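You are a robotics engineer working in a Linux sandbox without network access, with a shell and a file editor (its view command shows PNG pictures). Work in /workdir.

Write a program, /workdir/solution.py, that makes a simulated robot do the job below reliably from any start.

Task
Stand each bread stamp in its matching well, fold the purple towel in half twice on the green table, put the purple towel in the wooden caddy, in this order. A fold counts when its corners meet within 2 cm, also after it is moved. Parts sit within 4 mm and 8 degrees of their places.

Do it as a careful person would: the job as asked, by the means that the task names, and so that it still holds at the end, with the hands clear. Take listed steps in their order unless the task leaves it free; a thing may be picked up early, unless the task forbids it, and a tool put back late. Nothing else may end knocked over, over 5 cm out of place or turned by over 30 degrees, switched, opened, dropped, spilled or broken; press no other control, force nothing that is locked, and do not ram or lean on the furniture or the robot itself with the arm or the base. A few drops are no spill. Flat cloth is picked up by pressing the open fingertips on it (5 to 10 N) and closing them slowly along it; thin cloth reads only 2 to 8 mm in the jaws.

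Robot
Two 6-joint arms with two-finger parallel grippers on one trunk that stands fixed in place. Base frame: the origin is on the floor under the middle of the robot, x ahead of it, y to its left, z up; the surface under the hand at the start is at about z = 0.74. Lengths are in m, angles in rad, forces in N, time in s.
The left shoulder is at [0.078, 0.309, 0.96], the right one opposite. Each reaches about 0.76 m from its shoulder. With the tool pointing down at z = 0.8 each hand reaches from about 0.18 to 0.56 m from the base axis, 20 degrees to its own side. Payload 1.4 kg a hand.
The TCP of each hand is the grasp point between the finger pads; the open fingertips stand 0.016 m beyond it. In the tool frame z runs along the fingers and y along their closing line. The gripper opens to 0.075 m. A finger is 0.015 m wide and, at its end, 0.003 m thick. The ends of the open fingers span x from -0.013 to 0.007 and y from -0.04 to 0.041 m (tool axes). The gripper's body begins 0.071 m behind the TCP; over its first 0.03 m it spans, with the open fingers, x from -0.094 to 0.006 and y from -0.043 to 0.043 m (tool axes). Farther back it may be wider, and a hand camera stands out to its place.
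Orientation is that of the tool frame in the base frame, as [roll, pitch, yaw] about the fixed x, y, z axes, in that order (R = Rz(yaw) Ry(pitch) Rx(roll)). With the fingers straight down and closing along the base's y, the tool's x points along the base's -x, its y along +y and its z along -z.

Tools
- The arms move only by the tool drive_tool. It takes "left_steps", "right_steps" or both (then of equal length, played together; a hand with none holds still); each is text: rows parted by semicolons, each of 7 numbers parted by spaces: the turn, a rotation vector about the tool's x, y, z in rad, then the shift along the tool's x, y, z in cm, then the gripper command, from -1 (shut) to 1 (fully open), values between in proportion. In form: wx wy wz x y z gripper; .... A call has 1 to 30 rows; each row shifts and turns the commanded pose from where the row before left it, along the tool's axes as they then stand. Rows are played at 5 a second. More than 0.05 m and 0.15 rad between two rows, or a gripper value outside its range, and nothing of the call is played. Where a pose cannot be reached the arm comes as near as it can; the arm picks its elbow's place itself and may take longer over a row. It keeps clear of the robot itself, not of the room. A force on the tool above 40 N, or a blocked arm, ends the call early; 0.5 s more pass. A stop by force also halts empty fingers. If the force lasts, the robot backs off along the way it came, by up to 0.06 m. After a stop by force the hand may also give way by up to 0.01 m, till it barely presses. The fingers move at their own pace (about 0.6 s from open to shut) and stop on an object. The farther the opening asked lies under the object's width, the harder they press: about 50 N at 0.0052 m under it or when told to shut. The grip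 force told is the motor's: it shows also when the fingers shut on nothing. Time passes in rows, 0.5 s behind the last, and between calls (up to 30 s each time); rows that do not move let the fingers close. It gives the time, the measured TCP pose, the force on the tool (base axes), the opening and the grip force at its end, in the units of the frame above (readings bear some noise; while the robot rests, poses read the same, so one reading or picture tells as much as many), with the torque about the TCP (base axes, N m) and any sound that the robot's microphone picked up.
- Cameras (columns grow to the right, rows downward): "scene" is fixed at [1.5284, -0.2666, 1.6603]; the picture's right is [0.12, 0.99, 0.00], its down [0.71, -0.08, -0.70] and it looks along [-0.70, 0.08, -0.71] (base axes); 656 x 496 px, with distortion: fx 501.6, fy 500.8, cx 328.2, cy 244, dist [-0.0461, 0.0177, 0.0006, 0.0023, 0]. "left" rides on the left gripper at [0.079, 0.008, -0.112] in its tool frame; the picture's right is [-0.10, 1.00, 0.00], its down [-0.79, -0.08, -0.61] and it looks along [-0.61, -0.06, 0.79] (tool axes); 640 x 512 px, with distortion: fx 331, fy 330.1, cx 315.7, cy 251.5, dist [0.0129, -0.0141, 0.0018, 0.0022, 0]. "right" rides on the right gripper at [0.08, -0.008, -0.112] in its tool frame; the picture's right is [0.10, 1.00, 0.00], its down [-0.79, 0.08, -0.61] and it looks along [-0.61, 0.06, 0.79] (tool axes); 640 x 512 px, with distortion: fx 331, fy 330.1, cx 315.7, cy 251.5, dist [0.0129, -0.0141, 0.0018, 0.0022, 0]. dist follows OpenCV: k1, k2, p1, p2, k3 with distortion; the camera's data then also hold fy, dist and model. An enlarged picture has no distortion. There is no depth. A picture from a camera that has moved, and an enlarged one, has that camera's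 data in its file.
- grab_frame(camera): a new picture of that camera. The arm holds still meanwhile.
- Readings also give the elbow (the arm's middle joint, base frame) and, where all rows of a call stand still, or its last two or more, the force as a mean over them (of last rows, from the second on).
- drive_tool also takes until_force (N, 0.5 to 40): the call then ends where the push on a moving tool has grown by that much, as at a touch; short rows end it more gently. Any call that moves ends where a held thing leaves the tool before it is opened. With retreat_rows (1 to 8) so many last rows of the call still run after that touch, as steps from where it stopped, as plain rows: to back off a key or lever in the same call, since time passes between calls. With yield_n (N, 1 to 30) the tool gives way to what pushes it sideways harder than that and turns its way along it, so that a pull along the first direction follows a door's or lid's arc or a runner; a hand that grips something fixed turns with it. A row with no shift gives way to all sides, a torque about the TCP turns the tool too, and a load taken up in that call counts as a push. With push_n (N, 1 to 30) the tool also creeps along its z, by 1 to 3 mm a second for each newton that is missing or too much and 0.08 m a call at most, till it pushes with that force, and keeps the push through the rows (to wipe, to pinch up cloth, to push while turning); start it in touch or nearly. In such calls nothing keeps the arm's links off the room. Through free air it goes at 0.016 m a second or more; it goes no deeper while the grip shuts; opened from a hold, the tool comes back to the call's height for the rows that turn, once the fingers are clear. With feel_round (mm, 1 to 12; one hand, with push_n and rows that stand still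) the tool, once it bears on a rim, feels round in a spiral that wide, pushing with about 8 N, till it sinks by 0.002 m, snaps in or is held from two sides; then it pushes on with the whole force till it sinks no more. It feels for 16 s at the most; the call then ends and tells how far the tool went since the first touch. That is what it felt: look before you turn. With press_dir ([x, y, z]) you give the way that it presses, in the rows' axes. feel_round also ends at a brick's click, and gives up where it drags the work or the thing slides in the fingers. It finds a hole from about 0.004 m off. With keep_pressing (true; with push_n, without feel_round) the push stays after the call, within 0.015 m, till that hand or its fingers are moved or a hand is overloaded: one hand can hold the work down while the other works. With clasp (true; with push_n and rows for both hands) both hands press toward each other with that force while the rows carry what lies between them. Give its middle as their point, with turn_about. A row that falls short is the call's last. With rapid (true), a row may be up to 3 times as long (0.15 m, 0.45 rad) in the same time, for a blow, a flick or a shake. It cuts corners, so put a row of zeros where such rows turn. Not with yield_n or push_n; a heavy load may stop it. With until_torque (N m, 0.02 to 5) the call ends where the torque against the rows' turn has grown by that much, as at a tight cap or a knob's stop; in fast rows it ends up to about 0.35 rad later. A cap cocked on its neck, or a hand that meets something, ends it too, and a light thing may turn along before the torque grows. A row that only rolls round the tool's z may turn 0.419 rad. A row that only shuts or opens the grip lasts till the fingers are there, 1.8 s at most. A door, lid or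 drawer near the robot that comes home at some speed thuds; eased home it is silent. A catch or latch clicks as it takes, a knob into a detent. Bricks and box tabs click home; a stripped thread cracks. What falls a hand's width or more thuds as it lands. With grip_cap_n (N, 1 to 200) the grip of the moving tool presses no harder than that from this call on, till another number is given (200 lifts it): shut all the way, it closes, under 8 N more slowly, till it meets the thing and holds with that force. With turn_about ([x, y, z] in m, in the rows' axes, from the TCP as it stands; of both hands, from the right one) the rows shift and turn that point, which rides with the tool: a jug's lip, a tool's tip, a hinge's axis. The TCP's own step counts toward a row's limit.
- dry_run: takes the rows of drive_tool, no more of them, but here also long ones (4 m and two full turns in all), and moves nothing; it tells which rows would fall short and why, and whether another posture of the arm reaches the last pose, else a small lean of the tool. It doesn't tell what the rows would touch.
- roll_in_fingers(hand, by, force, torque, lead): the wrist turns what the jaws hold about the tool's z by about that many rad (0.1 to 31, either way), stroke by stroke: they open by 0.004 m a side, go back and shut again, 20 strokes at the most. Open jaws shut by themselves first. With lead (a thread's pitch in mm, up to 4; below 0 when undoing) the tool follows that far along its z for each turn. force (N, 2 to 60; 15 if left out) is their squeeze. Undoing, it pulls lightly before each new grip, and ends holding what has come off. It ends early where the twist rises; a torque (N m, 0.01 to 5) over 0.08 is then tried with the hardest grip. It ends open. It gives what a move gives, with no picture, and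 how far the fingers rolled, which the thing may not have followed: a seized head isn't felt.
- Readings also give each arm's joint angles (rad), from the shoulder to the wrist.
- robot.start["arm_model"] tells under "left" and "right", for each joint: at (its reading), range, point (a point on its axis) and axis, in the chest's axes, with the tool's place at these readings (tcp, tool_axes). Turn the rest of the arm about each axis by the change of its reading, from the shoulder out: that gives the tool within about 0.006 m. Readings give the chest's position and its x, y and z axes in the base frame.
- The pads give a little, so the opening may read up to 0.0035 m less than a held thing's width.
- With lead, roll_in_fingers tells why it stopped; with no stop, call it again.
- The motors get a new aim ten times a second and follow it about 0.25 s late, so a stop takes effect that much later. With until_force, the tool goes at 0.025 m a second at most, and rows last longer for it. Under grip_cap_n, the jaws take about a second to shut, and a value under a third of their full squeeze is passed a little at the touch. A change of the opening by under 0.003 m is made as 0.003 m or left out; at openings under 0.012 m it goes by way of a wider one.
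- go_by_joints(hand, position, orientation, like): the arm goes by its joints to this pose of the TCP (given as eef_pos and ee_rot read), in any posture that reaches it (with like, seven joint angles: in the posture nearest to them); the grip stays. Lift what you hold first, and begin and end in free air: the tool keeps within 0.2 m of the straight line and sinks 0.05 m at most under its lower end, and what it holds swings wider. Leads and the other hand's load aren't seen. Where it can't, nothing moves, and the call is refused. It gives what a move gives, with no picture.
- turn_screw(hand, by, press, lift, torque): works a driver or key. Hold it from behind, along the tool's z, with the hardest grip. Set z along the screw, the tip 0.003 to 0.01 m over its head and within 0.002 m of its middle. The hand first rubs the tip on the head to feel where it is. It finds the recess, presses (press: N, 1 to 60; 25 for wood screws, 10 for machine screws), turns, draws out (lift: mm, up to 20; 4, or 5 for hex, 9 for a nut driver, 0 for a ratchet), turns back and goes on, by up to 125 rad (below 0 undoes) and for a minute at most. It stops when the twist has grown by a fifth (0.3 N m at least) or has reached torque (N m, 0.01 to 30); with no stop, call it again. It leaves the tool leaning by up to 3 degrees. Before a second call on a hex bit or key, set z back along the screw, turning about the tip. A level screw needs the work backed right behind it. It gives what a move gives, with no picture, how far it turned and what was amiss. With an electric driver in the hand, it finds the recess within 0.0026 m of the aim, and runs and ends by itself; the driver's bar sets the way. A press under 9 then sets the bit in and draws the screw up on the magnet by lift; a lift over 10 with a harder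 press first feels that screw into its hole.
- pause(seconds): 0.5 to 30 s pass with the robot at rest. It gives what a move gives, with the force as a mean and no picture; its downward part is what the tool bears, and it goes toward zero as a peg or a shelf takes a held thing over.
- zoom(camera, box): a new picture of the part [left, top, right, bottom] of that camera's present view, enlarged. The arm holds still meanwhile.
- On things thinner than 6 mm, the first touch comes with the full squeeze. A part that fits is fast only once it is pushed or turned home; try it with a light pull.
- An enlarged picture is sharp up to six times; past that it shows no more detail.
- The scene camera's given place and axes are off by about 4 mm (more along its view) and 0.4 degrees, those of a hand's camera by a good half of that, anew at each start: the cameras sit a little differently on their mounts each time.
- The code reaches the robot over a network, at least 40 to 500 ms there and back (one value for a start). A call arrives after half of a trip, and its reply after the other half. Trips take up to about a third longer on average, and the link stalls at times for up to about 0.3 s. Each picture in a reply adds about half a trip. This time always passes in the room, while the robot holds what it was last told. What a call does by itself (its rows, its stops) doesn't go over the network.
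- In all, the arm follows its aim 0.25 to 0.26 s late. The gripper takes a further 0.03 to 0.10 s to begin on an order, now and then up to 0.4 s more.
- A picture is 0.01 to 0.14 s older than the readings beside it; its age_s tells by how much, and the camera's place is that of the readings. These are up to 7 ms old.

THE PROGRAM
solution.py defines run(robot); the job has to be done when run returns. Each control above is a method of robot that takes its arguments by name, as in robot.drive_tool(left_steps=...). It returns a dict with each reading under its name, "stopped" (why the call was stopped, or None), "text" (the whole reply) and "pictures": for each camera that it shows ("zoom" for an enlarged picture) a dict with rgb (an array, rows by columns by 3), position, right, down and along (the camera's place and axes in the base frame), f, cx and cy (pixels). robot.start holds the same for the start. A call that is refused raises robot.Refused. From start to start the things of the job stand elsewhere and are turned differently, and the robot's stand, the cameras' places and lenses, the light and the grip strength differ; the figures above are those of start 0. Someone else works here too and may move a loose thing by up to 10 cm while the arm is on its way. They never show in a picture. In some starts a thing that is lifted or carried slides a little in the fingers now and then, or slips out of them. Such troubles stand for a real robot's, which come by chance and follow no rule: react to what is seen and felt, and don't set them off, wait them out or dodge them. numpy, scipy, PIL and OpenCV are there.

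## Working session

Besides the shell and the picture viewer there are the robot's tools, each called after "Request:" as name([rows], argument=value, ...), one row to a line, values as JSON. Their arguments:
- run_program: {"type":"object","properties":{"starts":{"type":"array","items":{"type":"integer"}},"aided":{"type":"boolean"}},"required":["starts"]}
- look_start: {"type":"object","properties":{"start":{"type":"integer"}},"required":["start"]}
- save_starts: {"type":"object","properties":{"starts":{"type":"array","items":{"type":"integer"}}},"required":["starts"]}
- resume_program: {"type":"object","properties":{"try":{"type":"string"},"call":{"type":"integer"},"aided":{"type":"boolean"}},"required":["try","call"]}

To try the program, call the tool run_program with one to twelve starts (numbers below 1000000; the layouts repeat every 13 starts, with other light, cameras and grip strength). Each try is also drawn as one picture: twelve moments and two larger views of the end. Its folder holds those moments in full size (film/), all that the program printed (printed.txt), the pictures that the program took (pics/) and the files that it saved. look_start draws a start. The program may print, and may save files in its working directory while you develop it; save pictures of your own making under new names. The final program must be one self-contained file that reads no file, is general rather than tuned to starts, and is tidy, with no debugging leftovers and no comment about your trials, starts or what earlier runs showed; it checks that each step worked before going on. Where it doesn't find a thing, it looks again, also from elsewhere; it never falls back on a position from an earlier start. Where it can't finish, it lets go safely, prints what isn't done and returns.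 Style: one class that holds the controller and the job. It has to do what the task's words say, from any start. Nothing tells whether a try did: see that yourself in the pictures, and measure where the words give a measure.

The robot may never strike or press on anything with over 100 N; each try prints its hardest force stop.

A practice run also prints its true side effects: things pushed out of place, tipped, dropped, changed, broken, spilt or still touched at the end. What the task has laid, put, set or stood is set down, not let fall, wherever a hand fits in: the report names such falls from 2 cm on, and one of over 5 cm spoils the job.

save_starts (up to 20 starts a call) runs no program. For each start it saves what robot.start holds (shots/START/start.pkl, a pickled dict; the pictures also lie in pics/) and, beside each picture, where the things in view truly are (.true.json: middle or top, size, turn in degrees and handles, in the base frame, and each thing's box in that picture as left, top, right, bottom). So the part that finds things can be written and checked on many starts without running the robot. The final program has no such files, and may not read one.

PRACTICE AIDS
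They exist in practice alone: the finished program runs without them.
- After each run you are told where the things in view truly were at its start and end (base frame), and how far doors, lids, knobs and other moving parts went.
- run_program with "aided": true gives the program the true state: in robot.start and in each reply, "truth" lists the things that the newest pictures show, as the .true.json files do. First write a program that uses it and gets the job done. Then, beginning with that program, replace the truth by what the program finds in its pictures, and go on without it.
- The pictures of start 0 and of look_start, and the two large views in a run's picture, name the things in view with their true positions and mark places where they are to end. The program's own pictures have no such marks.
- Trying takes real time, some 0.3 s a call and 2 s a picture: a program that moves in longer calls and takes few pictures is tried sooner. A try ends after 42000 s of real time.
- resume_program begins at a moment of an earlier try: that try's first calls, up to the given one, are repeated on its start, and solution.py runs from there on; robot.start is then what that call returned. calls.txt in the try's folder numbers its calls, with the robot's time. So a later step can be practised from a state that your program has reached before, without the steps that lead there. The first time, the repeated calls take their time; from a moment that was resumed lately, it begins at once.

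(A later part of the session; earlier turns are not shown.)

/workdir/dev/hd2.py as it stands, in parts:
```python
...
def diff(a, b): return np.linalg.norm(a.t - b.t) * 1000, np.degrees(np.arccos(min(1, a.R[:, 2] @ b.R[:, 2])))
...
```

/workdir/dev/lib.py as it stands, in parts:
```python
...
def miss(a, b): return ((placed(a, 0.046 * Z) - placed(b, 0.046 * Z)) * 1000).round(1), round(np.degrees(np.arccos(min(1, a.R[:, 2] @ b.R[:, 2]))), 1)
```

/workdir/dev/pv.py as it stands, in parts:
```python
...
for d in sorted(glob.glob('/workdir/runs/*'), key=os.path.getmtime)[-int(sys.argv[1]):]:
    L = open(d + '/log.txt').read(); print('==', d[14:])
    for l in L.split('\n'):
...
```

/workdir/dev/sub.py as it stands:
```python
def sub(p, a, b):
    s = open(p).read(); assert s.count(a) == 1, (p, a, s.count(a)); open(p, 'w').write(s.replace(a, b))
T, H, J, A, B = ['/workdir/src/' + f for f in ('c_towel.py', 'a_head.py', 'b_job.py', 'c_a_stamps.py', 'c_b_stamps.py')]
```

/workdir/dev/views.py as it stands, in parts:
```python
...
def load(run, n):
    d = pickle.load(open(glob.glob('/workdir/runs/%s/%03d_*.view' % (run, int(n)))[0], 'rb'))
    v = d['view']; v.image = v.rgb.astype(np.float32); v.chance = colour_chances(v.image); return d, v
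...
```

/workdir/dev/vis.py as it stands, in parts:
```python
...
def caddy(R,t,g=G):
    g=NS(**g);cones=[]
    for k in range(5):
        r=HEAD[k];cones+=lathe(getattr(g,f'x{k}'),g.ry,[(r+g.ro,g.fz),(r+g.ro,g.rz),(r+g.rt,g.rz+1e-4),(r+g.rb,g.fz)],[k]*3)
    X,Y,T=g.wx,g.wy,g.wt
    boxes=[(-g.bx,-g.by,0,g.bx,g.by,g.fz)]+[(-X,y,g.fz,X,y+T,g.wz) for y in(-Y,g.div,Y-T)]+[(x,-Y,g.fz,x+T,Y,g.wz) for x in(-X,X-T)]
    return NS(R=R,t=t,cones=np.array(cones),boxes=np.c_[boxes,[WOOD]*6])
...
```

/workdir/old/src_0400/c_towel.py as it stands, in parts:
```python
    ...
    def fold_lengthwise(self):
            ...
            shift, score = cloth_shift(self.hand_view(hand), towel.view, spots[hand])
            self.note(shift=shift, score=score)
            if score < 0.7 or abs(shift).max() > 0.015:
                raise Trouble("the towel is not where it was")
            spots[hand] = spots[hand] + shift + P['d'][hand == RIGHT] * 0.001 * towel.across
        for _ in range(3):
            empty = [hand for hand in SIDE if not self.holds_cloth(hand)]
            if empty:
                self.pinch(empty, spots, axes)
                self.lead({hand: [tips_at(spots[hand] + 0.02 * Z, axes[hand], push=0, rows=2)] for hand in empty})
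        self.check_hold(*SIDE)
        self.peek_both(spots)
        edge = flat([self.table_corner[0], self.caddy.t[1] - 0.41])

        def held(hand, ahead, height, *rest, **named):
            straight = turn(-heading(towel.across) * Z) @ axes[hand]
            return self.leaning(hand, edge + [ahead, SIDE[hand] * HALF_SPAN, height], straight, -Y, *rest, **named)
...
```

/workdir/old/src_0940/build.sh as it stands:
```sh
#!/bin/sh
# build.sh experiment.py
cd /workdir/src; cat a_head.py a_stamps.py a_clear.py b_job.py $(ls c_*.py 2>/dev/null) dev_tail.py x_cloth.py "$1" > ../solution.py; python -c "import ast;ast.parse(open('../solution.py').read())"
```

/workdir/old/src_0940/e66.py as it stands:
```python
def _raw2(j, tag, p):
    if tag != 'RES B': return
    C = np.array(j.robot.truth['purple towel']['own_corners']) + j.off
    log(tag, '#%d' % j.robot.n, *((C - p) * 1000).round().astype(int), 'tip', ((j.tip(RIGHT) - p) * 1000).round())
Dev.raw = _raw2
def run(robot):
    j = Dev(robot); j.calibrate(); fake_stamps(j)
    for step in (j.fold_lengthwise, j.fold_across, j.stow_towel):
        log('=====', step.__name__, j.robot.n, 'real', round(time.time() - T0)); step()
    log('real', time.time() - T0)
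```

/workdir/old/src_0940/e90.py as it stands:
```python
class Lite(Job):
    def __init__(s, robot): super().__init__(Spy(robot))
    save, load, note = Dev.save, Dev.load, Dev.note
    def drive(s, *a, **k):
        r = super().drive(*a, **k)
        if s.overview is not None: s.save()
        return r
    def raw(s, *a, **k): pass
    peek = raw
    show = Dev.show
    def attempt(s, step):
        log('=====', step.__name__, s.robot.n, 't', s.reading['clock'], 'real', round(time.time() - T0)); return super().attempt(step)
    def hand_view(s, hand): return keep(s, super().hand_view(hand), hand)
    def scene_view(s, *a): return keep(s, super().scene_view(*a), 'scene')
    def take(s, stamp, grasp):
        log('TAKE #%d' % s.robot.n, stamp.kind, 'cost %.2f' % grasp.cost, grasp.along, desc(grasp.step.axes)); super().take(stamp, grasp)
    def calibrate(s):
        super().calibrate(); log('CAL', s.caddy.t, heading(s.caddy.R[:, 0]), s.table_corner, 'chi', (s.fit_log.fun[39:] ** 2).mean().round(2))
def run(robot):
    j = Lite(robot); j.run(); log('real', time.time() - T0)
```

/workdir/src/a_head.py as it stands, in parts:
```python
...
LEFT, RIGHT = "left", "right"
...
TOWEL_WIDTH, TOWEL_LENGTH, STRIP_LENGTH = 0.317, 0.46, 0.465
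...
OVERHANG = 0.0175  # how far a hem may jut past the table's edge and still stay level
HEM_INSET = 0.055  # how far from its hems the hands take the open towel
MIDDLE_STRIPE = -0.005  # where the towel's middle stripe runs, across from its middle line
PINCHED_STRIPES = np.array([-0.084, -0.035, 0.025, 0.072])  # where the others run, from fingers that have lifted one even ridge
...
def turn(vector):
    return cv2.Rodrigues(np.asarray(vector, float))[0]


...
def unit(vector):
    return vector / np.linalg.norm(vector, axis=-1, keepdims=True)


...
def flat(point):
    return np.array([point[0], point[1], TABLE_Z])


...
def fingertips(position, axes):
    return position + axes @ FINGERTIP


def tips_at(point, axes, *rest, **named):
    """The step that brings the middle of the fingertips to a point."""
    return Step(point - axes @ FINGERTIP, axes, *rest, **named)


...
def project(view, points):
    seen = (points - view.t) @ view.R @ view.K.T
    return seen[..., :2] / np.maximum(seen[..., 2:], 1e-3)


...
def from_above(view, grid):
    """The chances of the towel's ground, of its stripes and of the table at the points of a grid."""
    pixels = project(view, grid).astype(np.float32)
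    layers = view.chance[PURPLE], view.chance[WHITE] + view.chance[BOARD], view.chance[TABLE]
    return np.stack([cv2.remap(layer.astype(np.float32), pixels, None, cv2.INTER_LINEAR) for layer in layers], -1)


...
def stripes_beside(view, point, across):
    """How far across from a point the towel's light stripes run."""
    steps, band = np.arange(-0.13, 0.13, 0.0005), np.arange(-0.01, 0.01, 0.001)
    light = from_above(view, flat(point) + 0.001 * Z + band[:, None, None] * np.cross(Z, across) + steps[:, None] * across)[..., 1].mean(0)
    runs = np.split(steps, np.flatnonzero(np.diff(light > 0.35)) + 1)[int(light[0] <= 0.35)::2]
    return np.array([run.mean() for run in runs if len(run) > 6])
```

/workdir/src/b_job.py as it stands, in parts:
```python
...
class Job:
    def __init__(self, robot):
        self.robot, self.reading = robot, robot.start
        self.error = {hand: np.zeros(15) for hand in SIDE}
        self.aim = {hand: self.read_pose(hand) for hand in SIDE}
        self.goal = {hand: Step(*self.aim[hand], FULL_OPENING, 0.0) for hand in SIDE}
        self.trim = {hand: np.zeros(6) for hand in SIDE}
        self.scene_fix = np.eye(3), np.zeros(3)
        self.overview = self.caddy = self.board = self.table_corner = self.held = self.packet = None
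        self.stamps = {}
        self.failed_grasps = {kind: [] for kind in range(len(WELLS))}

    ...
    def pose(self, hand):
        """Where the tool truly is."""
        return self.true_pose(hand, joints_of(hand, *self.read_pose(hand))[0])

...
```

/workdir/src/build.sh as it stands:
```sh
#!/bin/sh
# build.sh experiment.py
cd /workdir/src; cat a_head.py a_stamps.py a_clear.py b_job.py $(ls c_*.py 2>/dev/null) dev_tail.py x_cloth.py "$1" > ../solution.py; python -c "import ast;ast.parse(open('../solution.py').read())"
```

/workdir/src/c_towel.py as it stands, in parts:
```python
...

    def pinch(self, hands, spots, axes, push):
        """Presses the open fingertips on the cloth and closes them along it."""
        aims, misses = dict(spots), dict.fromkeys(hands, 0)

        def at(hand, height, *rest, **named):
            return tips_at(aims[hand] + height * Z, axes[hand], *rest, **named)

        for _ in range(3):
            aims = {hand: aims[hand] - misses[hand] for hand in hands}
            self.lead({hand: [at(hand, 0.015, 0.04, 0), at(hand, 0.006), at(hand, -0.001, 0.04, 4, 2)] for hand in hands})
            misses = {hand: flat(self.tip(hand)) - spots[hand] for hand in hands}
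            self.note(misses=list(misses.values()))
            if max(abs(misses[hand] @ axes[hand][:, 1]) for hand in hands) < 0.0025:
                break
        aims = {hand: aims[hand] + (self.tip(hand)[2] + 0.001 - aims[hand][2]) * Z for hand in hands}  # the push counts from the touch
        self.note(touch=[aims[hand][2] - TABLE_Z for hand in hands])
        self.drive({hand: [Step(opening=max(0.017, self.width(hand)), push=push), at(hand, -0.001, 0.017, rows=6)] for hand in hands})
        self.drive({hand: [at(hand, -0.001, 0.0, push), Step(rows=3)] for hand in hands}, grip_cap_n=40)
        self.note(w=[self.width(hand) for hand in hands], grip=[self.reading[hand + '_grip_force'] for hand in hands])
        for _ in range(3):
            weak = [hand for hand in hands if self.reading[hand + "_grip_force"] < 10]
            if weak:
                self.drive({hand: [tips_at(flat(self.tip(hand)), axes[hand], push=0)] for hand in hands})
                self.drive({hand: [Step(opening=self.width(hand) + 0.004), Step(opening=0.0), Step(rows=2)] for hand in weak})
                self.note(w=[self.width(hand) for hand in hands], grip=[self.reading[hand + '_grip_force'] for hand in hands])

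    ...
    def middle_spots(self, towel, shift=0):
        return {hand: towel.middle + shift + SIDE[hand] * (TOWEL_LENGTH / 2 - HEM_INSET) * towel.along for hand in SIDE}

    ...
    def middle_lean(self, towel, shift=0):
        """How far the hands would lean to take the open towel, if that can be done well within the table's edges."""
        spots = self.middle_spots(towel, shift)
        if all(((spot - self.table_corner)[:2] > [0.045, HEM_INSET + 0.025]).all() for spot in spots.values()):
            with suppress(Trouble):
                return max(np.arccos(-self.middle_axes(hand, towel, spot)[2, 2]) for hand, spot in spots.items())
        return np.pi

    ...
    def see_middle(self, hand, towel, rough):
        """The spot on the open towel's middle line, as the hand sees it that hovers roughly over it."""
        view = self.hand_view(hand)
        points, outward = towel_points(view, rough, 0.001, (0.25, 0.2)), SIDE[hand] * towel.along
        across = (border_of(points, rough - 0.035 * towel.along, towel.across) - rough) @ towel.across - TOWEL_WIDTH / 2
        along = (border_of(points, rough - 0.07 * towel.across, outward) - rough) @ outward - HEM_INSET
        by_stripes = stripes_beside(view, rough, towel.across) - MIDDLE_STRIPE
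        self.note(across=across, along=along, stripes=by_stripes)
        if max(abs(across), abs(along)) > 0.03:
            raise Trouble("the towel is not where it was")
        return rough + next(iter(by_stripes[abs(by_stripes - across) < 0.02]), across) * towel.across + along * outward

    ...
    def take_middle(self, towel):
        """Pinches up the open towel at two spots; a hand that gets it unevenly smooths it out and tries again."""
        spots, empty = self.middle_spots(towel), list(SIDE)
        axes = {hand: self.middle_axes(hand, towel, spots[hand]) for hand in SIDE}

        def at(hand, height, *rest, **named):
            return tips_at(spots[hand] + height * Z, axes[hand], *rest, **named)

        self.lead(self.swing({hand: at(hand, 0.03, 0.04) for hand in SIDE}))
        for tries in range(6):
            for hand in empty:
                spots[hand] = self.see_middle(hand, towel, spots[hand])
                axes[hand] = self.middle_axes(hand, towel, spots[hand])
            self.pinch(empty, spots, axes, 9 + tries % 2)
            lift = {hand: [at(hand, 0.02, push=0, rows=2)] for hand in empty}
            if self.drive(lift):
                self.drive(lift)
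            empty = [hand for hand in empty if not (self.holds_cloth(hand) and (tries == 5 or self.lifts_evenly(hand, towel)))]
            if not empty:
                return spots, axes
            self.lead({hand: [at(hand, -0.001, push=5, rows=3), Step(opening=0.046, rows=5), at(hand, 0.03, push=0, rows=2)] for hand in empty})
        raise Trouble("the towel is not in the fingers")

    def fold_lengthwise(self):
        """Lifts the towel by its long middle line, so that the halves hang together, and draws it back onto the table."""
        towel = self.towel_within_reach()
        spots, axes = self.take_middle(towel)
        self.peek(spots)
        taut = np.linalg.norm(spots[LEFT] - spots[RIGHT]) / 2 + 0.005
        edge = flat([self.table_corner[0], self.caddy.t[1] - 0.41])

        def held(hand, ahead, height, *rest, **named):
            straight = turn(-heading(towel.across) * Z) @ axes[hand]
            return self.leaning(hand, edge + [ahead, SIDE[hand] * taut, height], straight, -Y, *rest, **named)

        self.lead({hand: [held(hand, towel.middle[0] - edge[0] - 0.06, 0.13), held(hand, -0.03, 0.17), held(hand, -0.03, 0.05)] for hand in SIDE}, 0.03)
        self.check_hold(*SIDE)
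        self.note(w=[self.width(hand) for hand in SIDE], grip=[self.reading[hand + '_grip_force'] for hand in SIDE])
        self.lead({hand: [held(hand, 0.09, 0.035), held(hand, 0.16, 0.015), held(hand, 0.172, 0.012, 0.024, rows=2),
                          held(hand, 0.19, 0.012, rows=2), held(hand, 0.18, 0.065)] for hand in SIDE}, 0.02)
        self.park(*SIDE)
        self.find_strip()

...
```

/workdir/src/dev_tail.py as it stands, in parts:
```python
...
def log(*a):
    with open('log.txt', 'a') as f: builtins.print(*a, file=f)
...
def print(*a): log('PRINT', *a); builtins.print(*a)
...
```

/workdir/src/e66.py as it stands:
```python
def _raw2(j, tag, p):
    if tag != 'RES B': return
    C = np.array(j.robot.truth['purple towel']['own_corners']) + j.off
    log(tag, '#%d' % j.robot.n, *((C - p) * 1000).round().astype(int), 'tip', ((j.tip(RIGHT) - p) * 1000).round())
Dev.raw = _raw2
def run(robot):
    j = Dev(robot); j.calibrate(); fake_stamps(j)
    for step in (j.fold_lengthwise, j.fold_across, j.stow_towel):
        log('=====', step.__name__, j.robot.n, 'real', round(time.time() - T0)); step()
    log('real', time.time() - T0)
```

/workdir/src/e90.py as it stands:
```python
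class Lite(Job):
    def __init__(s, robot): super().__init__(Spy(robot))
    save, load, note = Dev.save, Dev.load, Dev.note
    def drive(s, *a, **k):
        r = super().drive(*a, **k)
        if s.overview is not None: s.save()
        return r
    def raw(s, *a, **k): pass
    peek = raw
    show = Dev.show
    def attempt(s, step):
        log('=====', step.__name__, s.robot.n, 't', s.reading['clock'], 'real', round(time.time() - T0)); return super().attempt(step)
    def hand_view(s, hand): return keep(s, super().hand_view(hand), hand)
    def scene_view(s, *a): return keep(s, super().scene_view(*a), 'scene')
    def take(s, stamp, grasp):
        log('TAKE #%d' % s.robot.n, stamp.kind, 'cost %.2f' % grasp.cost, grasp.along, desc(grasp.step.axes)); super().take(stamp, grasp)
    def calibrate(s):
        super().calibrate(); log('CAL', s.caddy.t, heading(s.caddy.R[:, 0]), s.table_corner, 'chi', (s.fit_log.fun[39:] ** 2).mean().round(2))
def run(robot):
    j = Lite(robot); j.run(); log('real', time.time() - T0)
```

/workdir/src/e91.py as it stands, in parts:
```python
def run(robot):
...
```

```bash
cd /workdir; cat dev/views.py | head -20; cat > dev/sb.py <<'EOF'
from views import *
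import re
from scipy.ndimage import minimum_filter1d, maximum_filter1d
def stripes2(view, point, across):
    steps, band = np.arange(-0.13, 0.13, 0.0005), np.arange(-0.01, 0.01, 0.001)
    pixels = project(view, flat(point) + 0.001 * Z + band[:, None, None] * np.cross(Z, across) + steps[:, None] * across).astype(np.float32)
    paleness = np.log(cv2.remap(view.image, pixels, None, cv2.INTER_LINEAR) + 6) @ [-0.5, 1, -0.5]
    lift = cv2.morphologyEx(paleness, cv2.MORPH_TOPHAT, np.ones((1, 41)))
    light = (lift > 0.15).mean(0) > 0.4
    runs = np.split(steps, np.flatnonzero(np.diff(light)) + 1)[int(not light[0])::2]
    return np.array([run.mean() for run in runs if len(run) > 6]), lift
tiles = []
for d in sorted(glob.glob('/workdir/runs/1[5-8]*')):
    try: L = open(d + '/log.txt').read()
    except OSError: continue
    for n, old in re.findall(r'note #(\d+) up (\[.*?\])', L):
        D, v = load(d[14:], n)
        ax, org = v.mount; R = v.R @ ax.T; tip = fingertips(v.t - R @ org, R)
        across = turn(-0.2 * Z) @ unit(R[:, 1] * [1, 1, 0])
        s, lift = stripes2(v, tip, across)
        print(d[14:].replace('_start', ' '), n, v.hand[0], (np.array(old[1:-1].split(), float) * 1000).round().astype(int), (s * 1000).round().astype(int))
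EOF
cd dev; python sb.py | sed 's/  */ /g'
```

```text
"""python dev/views.py run cols scale n n n : pictures of saved views with the strongest colour beside them"""
import sys, glob, pickle, numpy as np, cv2
sys.path.insert(0, '/workdir/dev')
from types import SimpleNamespace as Record
src = ''.join(open('/workdir/src/' + f).read() for f in ['a_head.py', 'a_stamps.py', 'a_clear.py'])
exec(src)
PAL = np.uint8([[255,0,0],[255,255,0],[255,255,255],[0,160,0],[0,0,255],[190,120,50],[130,220,170],[250,220,170],[70,70,70],[200,0,200]])
def load(run, n):
    d = pickle.load(open(glob.glob('/workdir/runs/%s/%03d_*.view' % (run, int(n)))[0], 'rb'))
    v = d['view']; v.image = v.rgb.astype(np.float32); v.chance = colour_chances(v.image); return d, v
if __name__ == '__main__':
    run, cols, scale = sys.argv[1], int(sys.argv[2]), float(sys.argv[3]); tiles = []
    for n in sys.argv[4:]:
        d, v = load(run, n); c = v.chance[:10]
        for im in (v.rgb, np.uint8(PAL[c.argmax(0)] * c.max(0)[..., None].clip(0, 1))):
            im = cv2.resize(im, (int(640 * scale), int(512 * scale)), interpolation=cv2.INTER_AREA).copy(); cv2.putText(im, n, (4, 16), 0, 0.5, (255, 255, 0)); tiles.append(im)
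    while len(tiles) % cols: tiles.append(tiles[0] * 0)
    cv2.imwrite('/workdir/v/a.png', np.vstack([np.hstack(tiles[i:i + cols]) for i in range(0, len(tiles), cols)])[..., ::-1])
156 1001 35 l [-88 -37 3 27 78 127] [-88 -37 3 27 77 127]
156 1001 36 r [-122 -88 -36 24 73 122] [-88 -36 3 23 72 122]
156 1003 36 l [-87 -36 28 78 127] [-85 -33 2 29 80 128]
156 1003 37 r [-87 -36 26 72 120] [-83 -31 5 29 76 123]
156 1005 36 l [-86 -36 -1 29 80] [-87 -37 -3 27 78 127]
156 1005 37 r [-85 -36 23 70 119] [-86 -37 2 21 69 117]
156 1006 36 l [-88 24 76 126] [-88 -36 -3 23 75 125]
156 1006 37 r [-83 -34 24 71 119] [-127 -80 -31 4 26 74 122]
156 1006 45 r [-85 -35 23 68 116] [-128 -82 -32 4 25 71 118]
156 1006 53 r [-84 -35 27 72 119] [-128 -81 -32 5 29 74 122]
156 1012 36 l [-88 -36 2 27 77 127] [-88 -35 1 27 78 127]
156 1012 37 r [-84 -34 26 74 123] [-85 -34 2 25 74 122]
156 1013 43 l [-87 30 81] [-85 -33 1 32 83]
156 1013 51 r [-84 -35 27 72 120] [-86 -36 0 25 71 119]
157 1003 133 l [-88 -37 30 82] [-86 -35 1 32 84]
157 1003 140 r [-88 -38 0 29 64 111] [-84 -34 6 31 51 68 115]
157 1005 119 l [-89 -38 -3 24 75 126] [-91 -38 -6 23 74]
157 1005 120 r [-84 -35 24 71 120] [-86 -37 1 22 70 119]
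157 1006 168 l [-90 27 78 127] [-91 -39 -2 25 77 126]
157 1006 169 r [-83 -35 24 71 119] [-128 -80 -32 4 26 74 122]
157 1012 144 l [-88 -37 1 28 78 128] [-88 -36 0 28 79 127]
157 1012 145 r [-84 -35 24 73 122] [-84 -35 3 23 73 122]
157 1013 175 l [-94 -34 20 59 104] [-31 21 41 61 107]
157 1013 188 r [-118 -68 -19 12 52 87] [-127 -118 -68 -19 -12 -3 9 51 87]
162 1001 36 l [-87 -36 -1 23 73 124] [-86 -35 -1 22 73]
162 1001 37 r [-116 -86 -36 23 72 122] [-36 3 22 72 122]
162 1003 37 l [-89 -37 26 77 127] [-87 -35 1 28 80 127]
162 1003 38 r [-81 -32 24 69 118] [-77 -26 7 28 74 122]
162 1013 36 l [-100 27 74 125] [-98 -50 -2 29 76 126]
162 1013 37 r [-82 -32 29 75 124] [-128 -82 -32 2 27 75 123]
162 1014 37 l [-86 -35 2 28 79 128] [-87 -35 1 28 78 127]
162 1014 38 r [-85 -38 2 34 81 128] [-87 -38 2 17 32 80 127]
162 1014 45 r [-128 -80 -36 25 74 125] [-36 3 23 74 123]
162 1015 38 l [-90 -41 28 75 126] [-89 -40 1 29 76 125]
162 1015 39 r [-86 -37 23 72 121] [-84 -34 5 25 74 123]
162 1016 36 l [-86 -35 0 31 81] [-84 -32 3 33 83]
162 1016 44 r [-84 -38 24 70 118] [-38 0 23 69 117]
163 1013 12 l [-100 30 72 124] [-98 -48 -2 32 74 126]
163 1013 13 r [-85 -35 28 76 125] [-85 -35 1 27 76 124]
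164 1015 13 l [-86 -34 -2 28 77 127] [-85 -34 0 28 78 127]
164 1015 14 r [-86 -37 22 71 120] [-84 -34 6 24 74 123]
165 1016 13 l [-86 -35 -2 27 77 127] [-84 -32 1 29 80 128]
165 1016 14 r [-87 -37 22 69 118] [-89 -37 0 20 68 117]
166 1013 12 l [-87 43 76 126] [-84 -34 1 78 127]
166 1013 13 r [-84 -34 27 75 123] [-85 -34 3 26 74 122]
167 1013 17 l [-96 -44 15 58 109] [-94 -41 -4 17 60 111 128]
167 1013 18 r [-84 -35 26 75 123] [-85 -35 2 25 74 122]
168 1013 12 l [-98 30 77 126] [-97 -44 5 32 79 127]
168 1013 13 r [-96 -47 4 50 98] [-97 -47 2 49 97]
169 1013 12 l [-88 1 31 83] [-86 -34 2 33 85]
169 1013 13 r [-91 -42 7 53 101] [-91 -42 5 52 100]
170 1013 13 l [-88 -36 77 127] [-85 -33 32 80 128]
170 1013 14 r [-86 -36 25 73 121] [-86 -37 2 24 73 121]
171 1013 13 l [-118 -69 34 86] [-116 -64 -14 36 87]
171 1013 14 r [-115 -65 -16 32 80 126] [-116 -65 -16 2 31 80 126]
172 1016 13 l [-84 -32 -2 28 78 127] [-81 -29 1 30 80 128]
172 1016 14 r [-86 -36 21 68 117] [-87 -37 -1 20 68 116]
178 1013 10 l [-128 -78 -26 30 81] [-126 -76 -24 5 33 83]
178 1013 11 r [-81 -32 25 73 122] [-128 -81 -32 3 24 73 121]
179 1013 10 l [-92 -40 30 76 126] [-90 -37 0 32 78 127]
179 1013 11 r [-86 -36 24 72 120] [-86 -36 2 23 72 120]
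180 1013 11 l [-87 28 79 128] [-84 -33 0 30 81]
180 1013 12 r [-85 -36 25 73 122] [-85 -36 2 24 73 121]
181 1013 11 l [ 4 27 77 126] [-84 -32 6 29 79 128]
181 1013 12 r [-86 -36 24 72 120] [-86 -36 1 23 71 120]
```

```bash
cd /workdir; cat > /tmp/e.py <<'EOF'
exec(open('/workdir/dev/sub.py').read())
sub(H, '''    """How far across from a point the towel's light stripes run."""
    steps, band = np.arange(-0.13, 0.13, 0.0005), np.arange(-0.01, 0.01, 0.001)
    light = from_above(view, flat(point) + 0.001 * Z + band[:, None, None] * np.cross(Z, across) + steps[:, None] * across)[..., 1].mean(0)
    runs = np.split(steps, np.flatnonzero(np.diff(light > 0.35)) + 1)[int(light[0] <= 0.35)::2]
''', '''    """How far across from a point the towel's stripes run; in light or shade they are brighter and paler than its ground."""
    steps, band = np.arange(-0.13, 0.13, 0.0005), np.arange(-0.01, 0.01, 0.001)
    pixels = project(view, flat(point) + 0.001 * Z + band[:, None, None] * np.cross(Z, across) + steps[:, None] * across)
    tones = np.log(cv2.remap(view.image, np.float32(pixels), None, cv2.INTER_LINEAR) + 6) @ np.array([[0, 1, 0], [-0.5, 1, -0.5]]).T
    light = (cv2.morphologyEx(tones, cv2.MORPH_TOPHAT, np.ones((1, 41))) > [0.3, 0.15]).all(-1).mean(0) > 0.4
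    runs = np.split(steps, np.flatnonzero(np.diff(light)) + 1)[int(not light[0])::2]
''')
sub(H, '''HEM_INSET = 0.055  # how far from its hems the hands take the open towel
''', '''HEM_INSET = {LEFT: 0.043, RIGHT: 0.055}  # how far from its hems the hands take the open towel
JAW_CANT = {LEFT: -0.009, RIGHT: -0.02}  # how the jaws' line is sloped so that, under a push, both fingertips bear alike
''')
sub(T, '''    def pinch(self, hands, spots, axes, push):
        """Presses the open fingertips on the cloth and closes them along it."""
        aims, misses = dict(spots), dict.fromkeys(hands, 0)

        def at(hand, height, *rest, **named):
            return tips_at(aims[hand] + height * Z, axes[hand], *rest, **named)
''', '''    def pinch(self, hands, spots, axes, push=8):
        """Presses the open fingertips on the cloth and closes them along it."""
        aims, misses = dict(spots), dict.fromkeys(hands, 0)
        axes = {hand: axes[hand] @ turn(-self.cant[hand] * X) for hand in hands}

        def at(hand, height, *rest, **named):
            return tips_at(aims[hand] + height * Z, axes[hand], *rest, **named)
''')
sub(T, '''0.017, rows=6)] for hand in hands})
''', '''0.017, rows=6)] for hand in hands})
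        self.note(cant=np.degrees([self.cant[hand] for hand in hands]), now=np.degrees([self.pose(hand)[1][2, 1] for hand in hands]))
        for hand in hands:  # while they close, the jaws yield part of the way to lying level
            self.cant[hand] += 1.5 * (self.pose(hand)[1][2, 1] - self.cant[hand])
''')
sub(J, "        self.scene_fix = np.eye(3), np.zeros(3)\n", "        self.cant = dict(JAW_CANT)\n        self.scene_fix = np.eye(3), np.zeros(3)\n")
sub(T, "self.pinch(empty, spots, axes, 9 + tries % 2)", "self.pinch(empty, spots, axes)")
sub(T, "(TOWEL_LENGTH / 2 - HEM_INSET)", "(TOWEL_LENGTH / 2 - HEM_INSET[hand])")
sub(T, "[0.045, HEM_INSET + 0.025]", "[0.045, 0.08]")
sub(T, "@ outward - HEM_INSET", "@ outward - HEM_INSET[hand]")
sub(T, "self.caddy.t[1] - 0.41]", "self.caddy.t[1] - 0.404]")
EOF
python /tmp/e.py; sh src/build.sh e66.py; cd dev; cat > sb.py <<'EOF'
from views import *
import re
for d in sorted(glob.glob('/workdir/runs/1[5-8]*')):
    try: L = open(d + '/log.txt').read()
    except OSError: continue
    out = []
    for n, kind, old in re.findall(r'note #(\d+) (up|across.*stripes) (\[.*?\])', L):
        D, v = load(d[14:], n)
        ax, org = v.mount; R = v.R @ ax.T; tip = fingertips(v.t - R @ org, R)
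        s = stripes_beside(v, tip, turn(-0.2 * Z) @ unit(R[:, 1] * [1, 1, 0]))
        old = np.array(old[1:-1].split(), float) + (kind != 'up') * MIDDLE_STRIPE
        old, s = old[abs(old) < 0.115], s[abs(s) < 0.115]
        if kind == 'up': old, s = old[abs(old) > 0.012], s[abs(s) > 0.012]
        if len(old) != len(s) or abs(old - s).max() > 0.007: print(d[14:].replace('_start', ' '), n, kind[:2], v.hand[0], (old * 1000).round().astype(int), (s * 1000).round().astype(int))
EOF
python sb.py | sed 's/  */ /g'
```

```text
156 1006 29 ac l [-111 -7 45 96] [-63 -11 41 92]
156 1006 36 up l [-88 24 76] [-89 -36 23 74]
156 1013 29 ac l [-113 -63 44 96] [-111 -59 -6 46 97]
156 1013 36 ac l [-70 -22 29 80] [-114 -68 -20 31 82]
156 1013 43 up l [-87 30 81] [-85 -33 32 83]
156 1013 45 ac r [-100 -54 -12 83] [-98 -52 -12 38 85]
157 1003 128 ac r [-66 -16 32 81] [-115 -64 -14 34 84]
157 1003 135 ac r [-110 -62 -15 33 82] [-58 -11 35 87]
157 1003 140 up r [-88 -38 29 64 111] [-84 -35 34 51 68 115]
157 1006 161 ac l [-110 -6 46 97] [-113 -61 -8 43 95]
157 1006 168 up l [-90 27 78] [-92 -39 25 76]
157 1013 158 ac l [-111 45 97] [-109 -56 -4 48 99]
157 1013 169 ac l [-114 -61 42 100] [-61 -8 41 100]
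157 1013 175 up l [-94 -34 20 59 104] [-31 21 61 107]
157 1013 183 ac r [-92 -16 80] [-90 -51 -15 29 37 82]
157 1013 190 ac r [-79 -8 43 90] [-79 -37 -7 44 90]
159 1013 1 ac l [-113 -62 44 96] [-111 -59 -6 46 97]
160 1013 1 ac l [-113 -63 44 96] [-111 -59 -6 46 97]
161 1013 1 ac l [-113 -63 44 96] [-111 -59 -6 46 97]
162 1001 31 ac r [-104 -65 -13 38 87] [-66 -15 36 86]
162 1001 37 up r [-86 -36 23 72] [-36 22 72]
162 1013 30 ac l [-112 45 97] [-109 -56 -4 48 100]
162 1013 36 up l [-100 27 74] [-98 -50 30 76]
162 1013 39 ac l [-113 -24 26 72] [-110 -67 -20 30 75]
162 1014 38 up r [-85 -38 34 81] [-87 -38 17 32 80]
162 1014 45 up r [-80 -36 25 74] [-37 23 74]
162 1016 31 ac r [-111 -64 -14 36 84] [-65 -16 34 83]
162 1016 44 up r [-84 -38 24 70] [-38 23 69]
163 1013 3 ac l [-112 44 96] [-109 -56 -4 48 99]
163 1013 12 up l [-100 30 72] [-98 -49 32 74]
165 1016 4 ac r [-110 -64 -14 36 84] [-65 -15 35 83]
166 1013 3 ac l [-114 44 96] [-108 -55 -3 49 101]
166 1013 12 up l [-87 43 76] [-85 -34 78]
167 1013 10 ac l [-111 -61 45 95] [-110 -57 -6 45 96]
168 1013 12 up l [-98 30 77] [-97 -44 32 79]
169 1013 12 up l [-88 31 83] [-87 -34 34 85]
171 1013 13 up l [-69 34 86] [-64 -13 36 87]
172 1016 4 ac r [-110 -64 -14 36 84] [-66 -16 32 82]
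180 1013 11 up l [-87 28 79] [-85 -33 30 81]
181 1013 11 up l [27 77] [-84 -32 29 79]
```

Request:
run_program(starts=[1013,1015,1016,1017,1018,1023], aided=true)

```text
start 1013: the program ran to its end; ended at 211 s after 111 calls; force stops 0; side effects: none; picture: runs/182_start1013/film.png
truly, at the start (base frame, m): wooden caddy middle [0.47, 0.14, 0.755], turned 90.0 degrees; smallest bread stamp middle [0.495, 0.346, 0.796], turned 87.0 degrees; small bread stamp middle [0.657, 0.445, 0.755], turned -15.0 degrees; medium bread stamp middle [0.348, 0.49, 0.757], turned 4.0 degrees; large bread stamp middle [0.435, 0.384, 0.796], turned 110.0 degrees; largest bread stamp middle [0.57, 0.37, 0.796], turned 2.0 degrees; purple towel middle [0.466, -0.408, 0.737], its own corners [[0.58, -0.149, 0.741], [0.269, -0.211, 0.742], [0.357, -0.593, 0.663], [0.666, -0.597, 0.728]], 94% lying open; green table top [0.67, 0.02, 0.74], turned 90.0 degrees; wooden caddy top [0.47, 0.104, 0.748], turned 90.0 degrees; stamp board middle [0.498, 0.346, 0.745], turned 87.0 degrees
truly, at the end (base frame, m): wooden caddy middle [0.47, 0.14, 0.755], turned 90.0 degrees; smallest bread stamp middle [0.495, 0.346, 0.796], turned 87.0 degrees; small bread stamp middle [0.657, 0.445, 0.755], turned -15.0 degrees; medium bread stamp middle [0.348, 0.49, 0.757], turned 4.0 degrees; large bread stamp middle [0.435, 0.384, 0.796], turned 110.0 degrees; largest bread stamp middle [0.57, 0.37, 0.796], turned 2.0 degrees; purple towel middle [0.464, 0.103, 0.752], its own corners [[0.356, 0.03, 0.749], [0.353, 0.024, 0.751], [0.354, 0.031, 0.752], [0.357, 0.029, 0.754]], 26% lying open; green table top [0.67, 0.02, 0.74], turned 90.0 degrees; wooden caddy top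 [0.47, 0.104, 0.748], turned 90.0 degrees; stamp board middle [0.498, 0.346, 0.745], turned 87.0 degrees
truly, parts that move: noodle machine crank turns from 0 (shut) to 360 (open) degrees: -0 at the start, -0 to -0 on the way, -0 at the end

start 1015: the program ran to its end; ended at 206 s after 99 calls; force stops 0; side effects: none; picture: runs/182_start1015/film.png
truly, at the start (base frame, m): wooden caddy middle [0.47, 0.19, 0.755], turned 90.0 degrees; smallest bread stamp middle [0.485, 0.365, 0.796], turned 10.0 degrees; small bread stamp middle [0.645, 0.518, 0.755], turned 162.0 degrees; medium bread stamp middle [0.356, 0.4, 0.796], turned 90.0 degrees; large bread stamp middle [0.46, 0.422, 0.796], turned 12.0 degrees; largest bread stamp middle [0.56, 0.421, 0.796], turned -45.0 degrees; purple towel middle [0.445, -0.283, 0.741], its own corners [[0.595, -0.04, 0.741], [0.278, -0.057, 0.742], [0.301, -0.518, 0.741], [0.618, -0.5, 0.741]], 100% lying open; green table top [0.67, 0.07, 0.74], turned 90.0 degrees; wooden caddy top [0.47, 0.154, 0.748], turned 90.0 degrees; stamp board middle [0.49, 0.4, 0.745], turned 90.0 degrees
truly, at the end (base frame, m): wooden caddy middle [0.47, 0.19, 0.755], turned 90.0 degrees; smallest bread stamp middle [0.485, 0.365, 0.796], turned 10.0 degrees; small bread stamp middle [0.645, 0.518, 0.755], turned 162.0 degrees; medium bread stamp middle [0.356, 0.4, 0.796], turned 90.0 degrees; large bread stamp middle [0.46, 0.422, 0.796], turned 12.0 degrees; largest bread stamp middle [0.56, 0.421, 0.796], turned -45.0 degrees; purple towel middle [0.47, 0.153, 0.753], its own corners [[0.364, 0.079, 0.749], [0.368, 0.07, 0.751], [0.361, 0.078, 0.752], [0.367, 0.07, 0.754]], 25% lying open; green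 table top [0.67, 0.07, 0.74], turned 90.0 degrees; wooden caddy top [0.47, 0.154, 0.748], turned 90.0 degrees; stamp board middle [0.49, 0.4, 0.745], turned 90.0 degrees
truly, parts that move: noodle machine crank turns from 0 (shut) to 360 (open) degrees: -0 at the start, -0 to -0 on the way, -0 at the end

start 1016: the program ran to its end; ended at 205 s after 99 calls; force stops 0; side effects: none; picture: runs/182_start1016/film.png
truly, at the start (base frame, m): wooden caddy middle [0.47, 0.19, 0.755], turned 90.0 degrees; smallest bread stamp middle [0.493, 0.373, 0.796], turned -91.0 degrees; small bread stamp middle [0.628, 0.4, 0.796], turned 91.0 degrees; medium bread stamp middle [0.335, 0.413, 0.796], turned -56.0 degrees; large bread stamp middle [0.475, 0.545, 0.759], turned 2.0 degrees; largest bread stamp middle [0.557, 0.398, 0.796], turned 91.0 degrees; purple towel middle [0.407, -0.353, 0.736], its own corners [[0.596, -0.142, 0.741], [0.281, -0.104, 0.742], [0.254, -0.528, 0.69], [0.536, -0.535, 0.675]], 93% lying open; green table top [0.67, 0.07, 0.74], turned 90.0 degrees; wooden caddy top [0.47, 0.154, 0.748], turned 90.0 degrees; stamp board middle [0.493, 0.396, 0.745], turned 91.0 degrees
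truly, at the end (base frame, m): wooden caddy middle [0.47, 0.19, 0.755], turned 90.0 degrees; smallest bread stamp middle [0.493, 0.373, 0.796], turned -91.0 degrees; small bread stamp middle [0.628, 0.4, 0.796], turned 91.0 degrees; medium bread stamp middle [0.335, 0.413, 0.796], turned -56.0 degrees; large bread stamp middle [0.475, 0.545, 0.759], turned 2.0 degrees; largest bread stamp middle [0.557, 0.398, 0.796], turned 91.0 degrees; purple towel middle [0.459, 0.153, 0.752], its own corners [[0.348, 0.079, 0.749], [0.353, 0.069, 0.75], [0.353, 0.074, 0.752], [0.357, 0.071, 0.753]], 27% lying open; green table top [0.67, 0.07, 0.74], turned 90.0 degrees; wooden caddy top [0.47, 0.154, 0.748], turned 90.0 degrees; stamp board middle [0.493, 0.396, 0.745], turned 91.0 degrees
truly, parts that move: noodle machine crank turns from 0 (shut) to 360 (open) degrees: -0 at the start, -0 to -0 on the way, -0 at the end

start 1017: the program ran to its end; ended at 219 s after 100 calls; force stops 0; side effects: none; picture: runs/182_start1017/film.png
truly, at the start (base frame, m): wooden caddy middle [0.52, 0.24, 0.755], turned 90.0 degrees; smallest bread stamp middle [0.529, 0.481, 0.796], turned -83.0 degrees; small bread stamp middle [0.684, 0.419, 0.796], turned -176.0 degrees; medium bread stamp middle [0.406, 0.456, 0.796], turned 90.0 degrees; large bread stamp middle [0.476, 0.455, 0.796], turned 90.0 degrees; largest bread stamp middle [0.604, 0.455, 0.796], turned 90.0 degrees; purple towel middle [0.464, -0.297, 0.737], its own corners [[0.656, -0.088, 0.741], [0.342, -0.045, 0.742], [0.288, -0.501, 0.713], [0.589, -0.495, 0.679]], 95% lying open; green table top [0.72, 0.12, 0.74], turned 90.0 degrees; wooden caddy top [0.52, 0.204, 0.748],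 turned 90.0 degrees; stamp board middle [0.54, 0.455, 0.745], turned 90.0 degrees
truly, at the end (base frame, m): wooden caddy middle [0.52, 0.24, 0.755], turned 90.0 degrees; smallest bread stamp middle [0.529, 0.481, 0.796], turned -83.0 degrees; small bread stamp middle [0.684, 0.419, 0.796], turned -176.0 degrees; medium bread stamp middle [0.406, 0.456, 0.796], turned 90.0 degrees; large bread stamp middle [0.476, 0.455, 0.796], turned 90.0 degrees; largest bread stamp middle [0.604, 0.455, 0.796], turned 90.0 degrees; purple towel middle [0.524, 0.201, 0.752], its own corners [[0.417, 0.126, 0.749], [0.415, 0.119, 0.751], [0.421, 0.12, 0.753], [0.422, 0.12, 0.755]], 25% lying open; green table top [0.72, 0.12, 0.74], turned 90.0 degrees; wooden caddy top [0.52, 0.204, 0.748], turned 90.0 degrees; stamp board middle [0.54, 0.455, 0.745], turned 90.0 degrees
truly, parts that move: noodle machine crank turns from 0 (shut) to 360 (open) degrees: -0 at the start, -0 to -0 on the way, -0 at the end

start 1018: the program ran to its end; ended at 222 s after 99 calls; force stops 0; side effects: none; picture: runs/182_start1018/film.png
truly, at the start (base frame, m): wooden caddy middle [0.47, 0.19, 0.755], turned 90.0 degrees; smallest bread stamp middle [0.479, 0.393, 0.796], turned 92.0 degrees; small bread stamp middle [0.612, 0.427, 0.796], turned 101.0 degrees; medium bread stamp middle [0.342, 0.416, 0.796], turned -164.0 degrees; large bread stamp middle [0.418, 0.391, 0.796], turned 92.0 degrees; largest bread stamp middle [0.546, 0.395, 0.796], turned 92.0 degrees; purple towel middle [0.457, -0.304, 0.741], its own corners [[0.643, -0.087, 0.741], [0.329, -0.055, 0.742], [0.278, -0.513, 0.741], [0.593, -0.546, 0.74]], 100% lying open; green table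 top [0.67, 0.07, 0.74], turned 90.0 degrees; wooden caddy top [0.47, 0.154, 0.748], turned 90.0 degrees; stamp board middle [0.482, 0.393, 0.745], turned 92.0 degrees; iron heat dial middle [0.43, 0.965, 0.938], turned to 0.0 degrees (shut 0.0, open 270.0); iron middle [0.43, 0.95, 0.935], turned 90.0 degrees; creased white napkin middle [0.129, 0.951, 0.86], its own corners [[0.283, 0.813, 0.86], [0.286, 1.075, 0.86], [-0.017, 1.083, 0.86], [-0.02, 0.821, 0.86]], 100% lying open
truly, at the end (base frame, m): wooden caddy middle [0.47, 0.19, 0.755], turned 90.0 degrees; smallest bread stamp middle [0.479, 0.393, 0.796], turned 92.0 degrees; small bread stamp middle [0.612, 0.427, 0.796], turned 101.0 degrees; medium bread stamp middle [0.342, 0.416, 0.796], turned -164.0 degrees; large bread stamp middle [0.418, 0.391, 0.796], turned 92.0 degrees; largest bread stamp middle [0.546, 0.395, 0.796], turned 92.0 degrees; purple towel middle [0.463, 0.153, 0.752], its own corners [[0.357, 0.077, 0.749], [0.357, 0.073, 0.751], [0.353, 0.076, 0.751], [0.358, 0.072, 0.754]], 27% lying open; green table top [0.67, 0.07, 0.74], turned 90.0 degrees; wooden caddy top [0.47, 0.154, 0.748], turned 90.0 degrees; stamp board middle [0.482, 0.393, 0.745], turned 92.0 degrees
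truly, parts that move: iron heat dial turns from 0 (shut) to 270 (open) degrees: 0 at the start, 0 to 0 on the way, 0 at the end; noodle machine crank turns from 0 (shut) to 360 (open) degrees: -0 at the start, -0 to -0 on the way, -0 at the end

start 1023: the program ran to its end; ended at 208 s after 100 calls; force stops 0; side effects: none; picture: runs/182_start1023/film.png
truly, at the start (base frame, m): wooden caddy middle [0.52, 0.19, 0.755], turned 90.0 degrees; smallest bread stamp middle [0.471, 0.505, 0.754], turned -179.0 degrees; small bread stamp middle [0.665, 0.386, 0.796], turned -93.0 degrees; medium bread stamp middle [0.406, 0.4, 0.796], turned 90.0 degrees; large bread stamp middle [0.482, 0.37, 0.796], turned 176.0 degrees; largest bread stamp middle [0.574, 0.397, 0.796], turned -87.0 degrees; purple towel middle [0.511, -0.349, 0.738], its own corners [[0.709, -0.145, 0.741], [0.396, -0.094, 0.742], [0.321, -0.546, 0.73], [0.633, -0.539, 0.675]], 96% lying open; green table top [0.72, 0.07, 0.74], turned 90.0 degrees; wooden caddy top [0.52, 0.154, 0.748], turned 90.0 degrees; stamp board middle [0.54, 0.4, 0.745], turned 90.0 degrees
truly, at the end (base frame, m): wooden caddy middle [0.52, 0.19, 0.755], turned 90.0 degrees; smallest bread stamp middle [0.471, 0.505, 0.754], turned -179.0 degrees; small bread stamp middle [0.665, 0.386, 0.796], turned -93.0 degrees; medium bread stamp middle [0.406, 0.4, 0.796], turned 90.0 degrees; large bread stamp middle [0.482, 0.37, 0.796], turned 176.0 degrees; largest bread stamp middle [0.574, 0.397, 0.796], turned -87.0 degrees; purple towel middle [0.517, 0.159, 0.752], its own corners [[0.413, 0.082, 0.749], [0.412, 0.076, 0.751], [0.41, 0.078, 0.752], [0.415, 0.075, 0.755]], 26% lying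 open; green table top [0.72, 0.07, 0.74], turned 90.0 degrees; wooden caddy top [0.52, 0.154, 0.748], turned 90.0 degrees; stamp board middle [0.54, 0.4, 0.745], turned 90.0 degrees
truly, parts that move: noodle machine crank turns from 0 (shut) to 360 (open) degrees: -0 at the start, -0 to -0 on the way, -0 at the end
```

```bash
cd /workdir; cat > src/h.sh <<'EOF'
# compact cloth log of the last N runs
cd /workdir; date; for d in $(ls -dtr runs/* | tail -${1:-1}); do echo == $d; grep 'TOWEL seen\|PRINT\|TEXT\|cant\|up \[\|bite\|jut' $d/log.txt | sed 's/  */ /g; s/\[\[0.*\]\] 1-0/1-0/; s/ lean.*//; s/ note //;s/TOWEL seen//; s/ at \[.*up / /; s/ top .*//; s/aside.*drawn/drawn/; s/miss.*jut/jut/' | awk '{k=$0; sub(/^ *#[0-9]+/,"",k); if (k!=p && !(k ~ /max/ && m++ > 0 && n == 0)) print; if (k ~ /jut/) n = 1; p=k}' | cut -c1-110; grep -A30 Traceback $d/printed.txt | grep -v '\^\|~~' | cut -c1-160 | tail -3; done
EOF
sh src/h.sh 6
```

```text
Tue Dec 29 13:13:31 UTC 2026
== runs/182_start1016
#33 cant [-0.5157 -1.1459] now [-0.3669 -1.507 ]
#36 up [-0.0872 -0.0367 -0.004 0.0288 0.0788 0.1273] w 0.002
#37 up [-0.08 -0.03 0.0008 0.0298 0.0738 0.1218] w 0.002
 #41 1-0, 2-3 [-8 -3 2] [0 0 2]
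 #50 1-0, 2-3 [-9 -3 2] [1 0 2]
#63 bite 0.0155 drawn 0.003 w 0.0026
 #67 [ 4 -2 6] [0 1 3] [ 3 -8 2] max 10
 TEXT 90 stopped in row 4 (left hand): the held thing left the tool; the commanded pose is now the measured on
#99 length 0.2309 breadth 0.1661 jut [-0.0098 -0.0076]
== runs/182_start1023
#34 cant [-0.5157 -1.1459] now [ 0.0181 -1.2109]
#37 up [-0.0917 -0.0392 0. 0.027 0.0778 0.128 ] w 0.0018
#38 up [-0.0825 -0.0335 0.0215 0.0695 0.118 ] w 0.0021
 #42 1-0, 2-3 [-6 1 2] [2 1 2]
 #52 1-0, 2-3 [-6 1 2] [ 2 -1 4]
#65 bite 0.0165 drawn -0.0 w 0.0028
 #69 [-1 -4 6] [-4 -2 2] [-1 -7 2] max 7
#100 length 0.2473 breadth 0.1715 jut [-0.0097 0.0041]
== runs/182_start1015
#33 cant [-0.5157 -1.1459] now [-0.4639 -1.2524]
#36 up [-0.0837 -0.0327 0.0263 0.0765 0.1258] w 0.0019
#37 up [-0.1285 -0.0825 -0.033 0.0248 0.0725 0.1215] w 0.0019
 #41 1-0, 2-3 [-5 -3 3] [5 0 2]
 #51 1-0, 2-3 [-6 -2 3] [4 0 2]
#64 bite 0.0163 drawn 0.0009 w 0.0026
 #68 [-2 -1 5] [-5 5 3] [ 2 -6 2] max 13
#99 length 0.2253 breadth 0.1588 jut [-0.0213 -0.0116]
== runs/182_start1013
#34 cant [-0.5157 -1.1459] now [-0.3451 -0.9909]
#37 up [-0.0877 -0.0375 0.0268 0.0765 0.1265] w 0.0019
#38 up [-0.0837 -0.034 0.0238 0.0718 0.1203] w 0.0019
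 #42 1-0, 2-3 [-6 0 2] [3 1 2]
 #51 1-0, 2-3 [-6 0 2] [3 0 3]
#64 bite 0.0145 drawn -0.001 w 0.0022
 #68 [4 1 5] [0 2 3] [ 0 -6 2] max 9
#111 length 0.2378 breadth 0.1647 jut [-0.0024 -0.0052]
== runs/182_start1017
#34 cant [-0.5157 -1.1459] now [-0.1594 -1.0943]
#37 up [-0.0852 -0.0345 -0.0007 0.0268 0.0765 0.126 ] w 0.0019
#38 up [-0.124 -0.0827 -0.035 0.0005 0.0295 0.0775 0.1253] w 0.0013
 #42 1-0, 2-3 [-4 3 2] [-2 2 0]
 #52 1-0, 2-3 [-4 2 2] [-3 1 5]
#65 bite 0.0167 drawn -0.001 w 0.0025
 #69 [0 1 5] [-1 -1 3] [-2 -4 2] max 6
#100 length 0.2329 breadth 0.1648 jut [-0.0156 -0.0061]
== runs/182_start1018
#33 cant [-0.5157 -1.1459] now [ 0.0492 -0.9545]
#36 up [-0.0902 -0.0385 -0.004 0.0258 0.0758 0.1258] w 0.0021
#37 up [-0.085 -0.0362 0.0223 0.0703 0.1185] w 0.0021
 #41 1-0, 2-3 [-6 0 2] [2 2 2]
 #50 1-0, 2-3 [-6 -1 2] [2 2 3]
#63 bite 0.0162 drawn -0.002 w 0.0027
 #67 [ 0 -3 6] [-2 -1 2] [ 0 -5 2] max 7
#99 length 0.2271 breadth 0.1589 jut [-0.0132 -0.0119]
```

```bash
cd /workdir; sed -i 's/JAW_CANT = {LEFT: -0.009/JAW_CANT = {LEFT: -0.005/' src/a_head.py; cp -r src old/src_1320; sh src/build.sh e90.py
```

```text
(no output)
```

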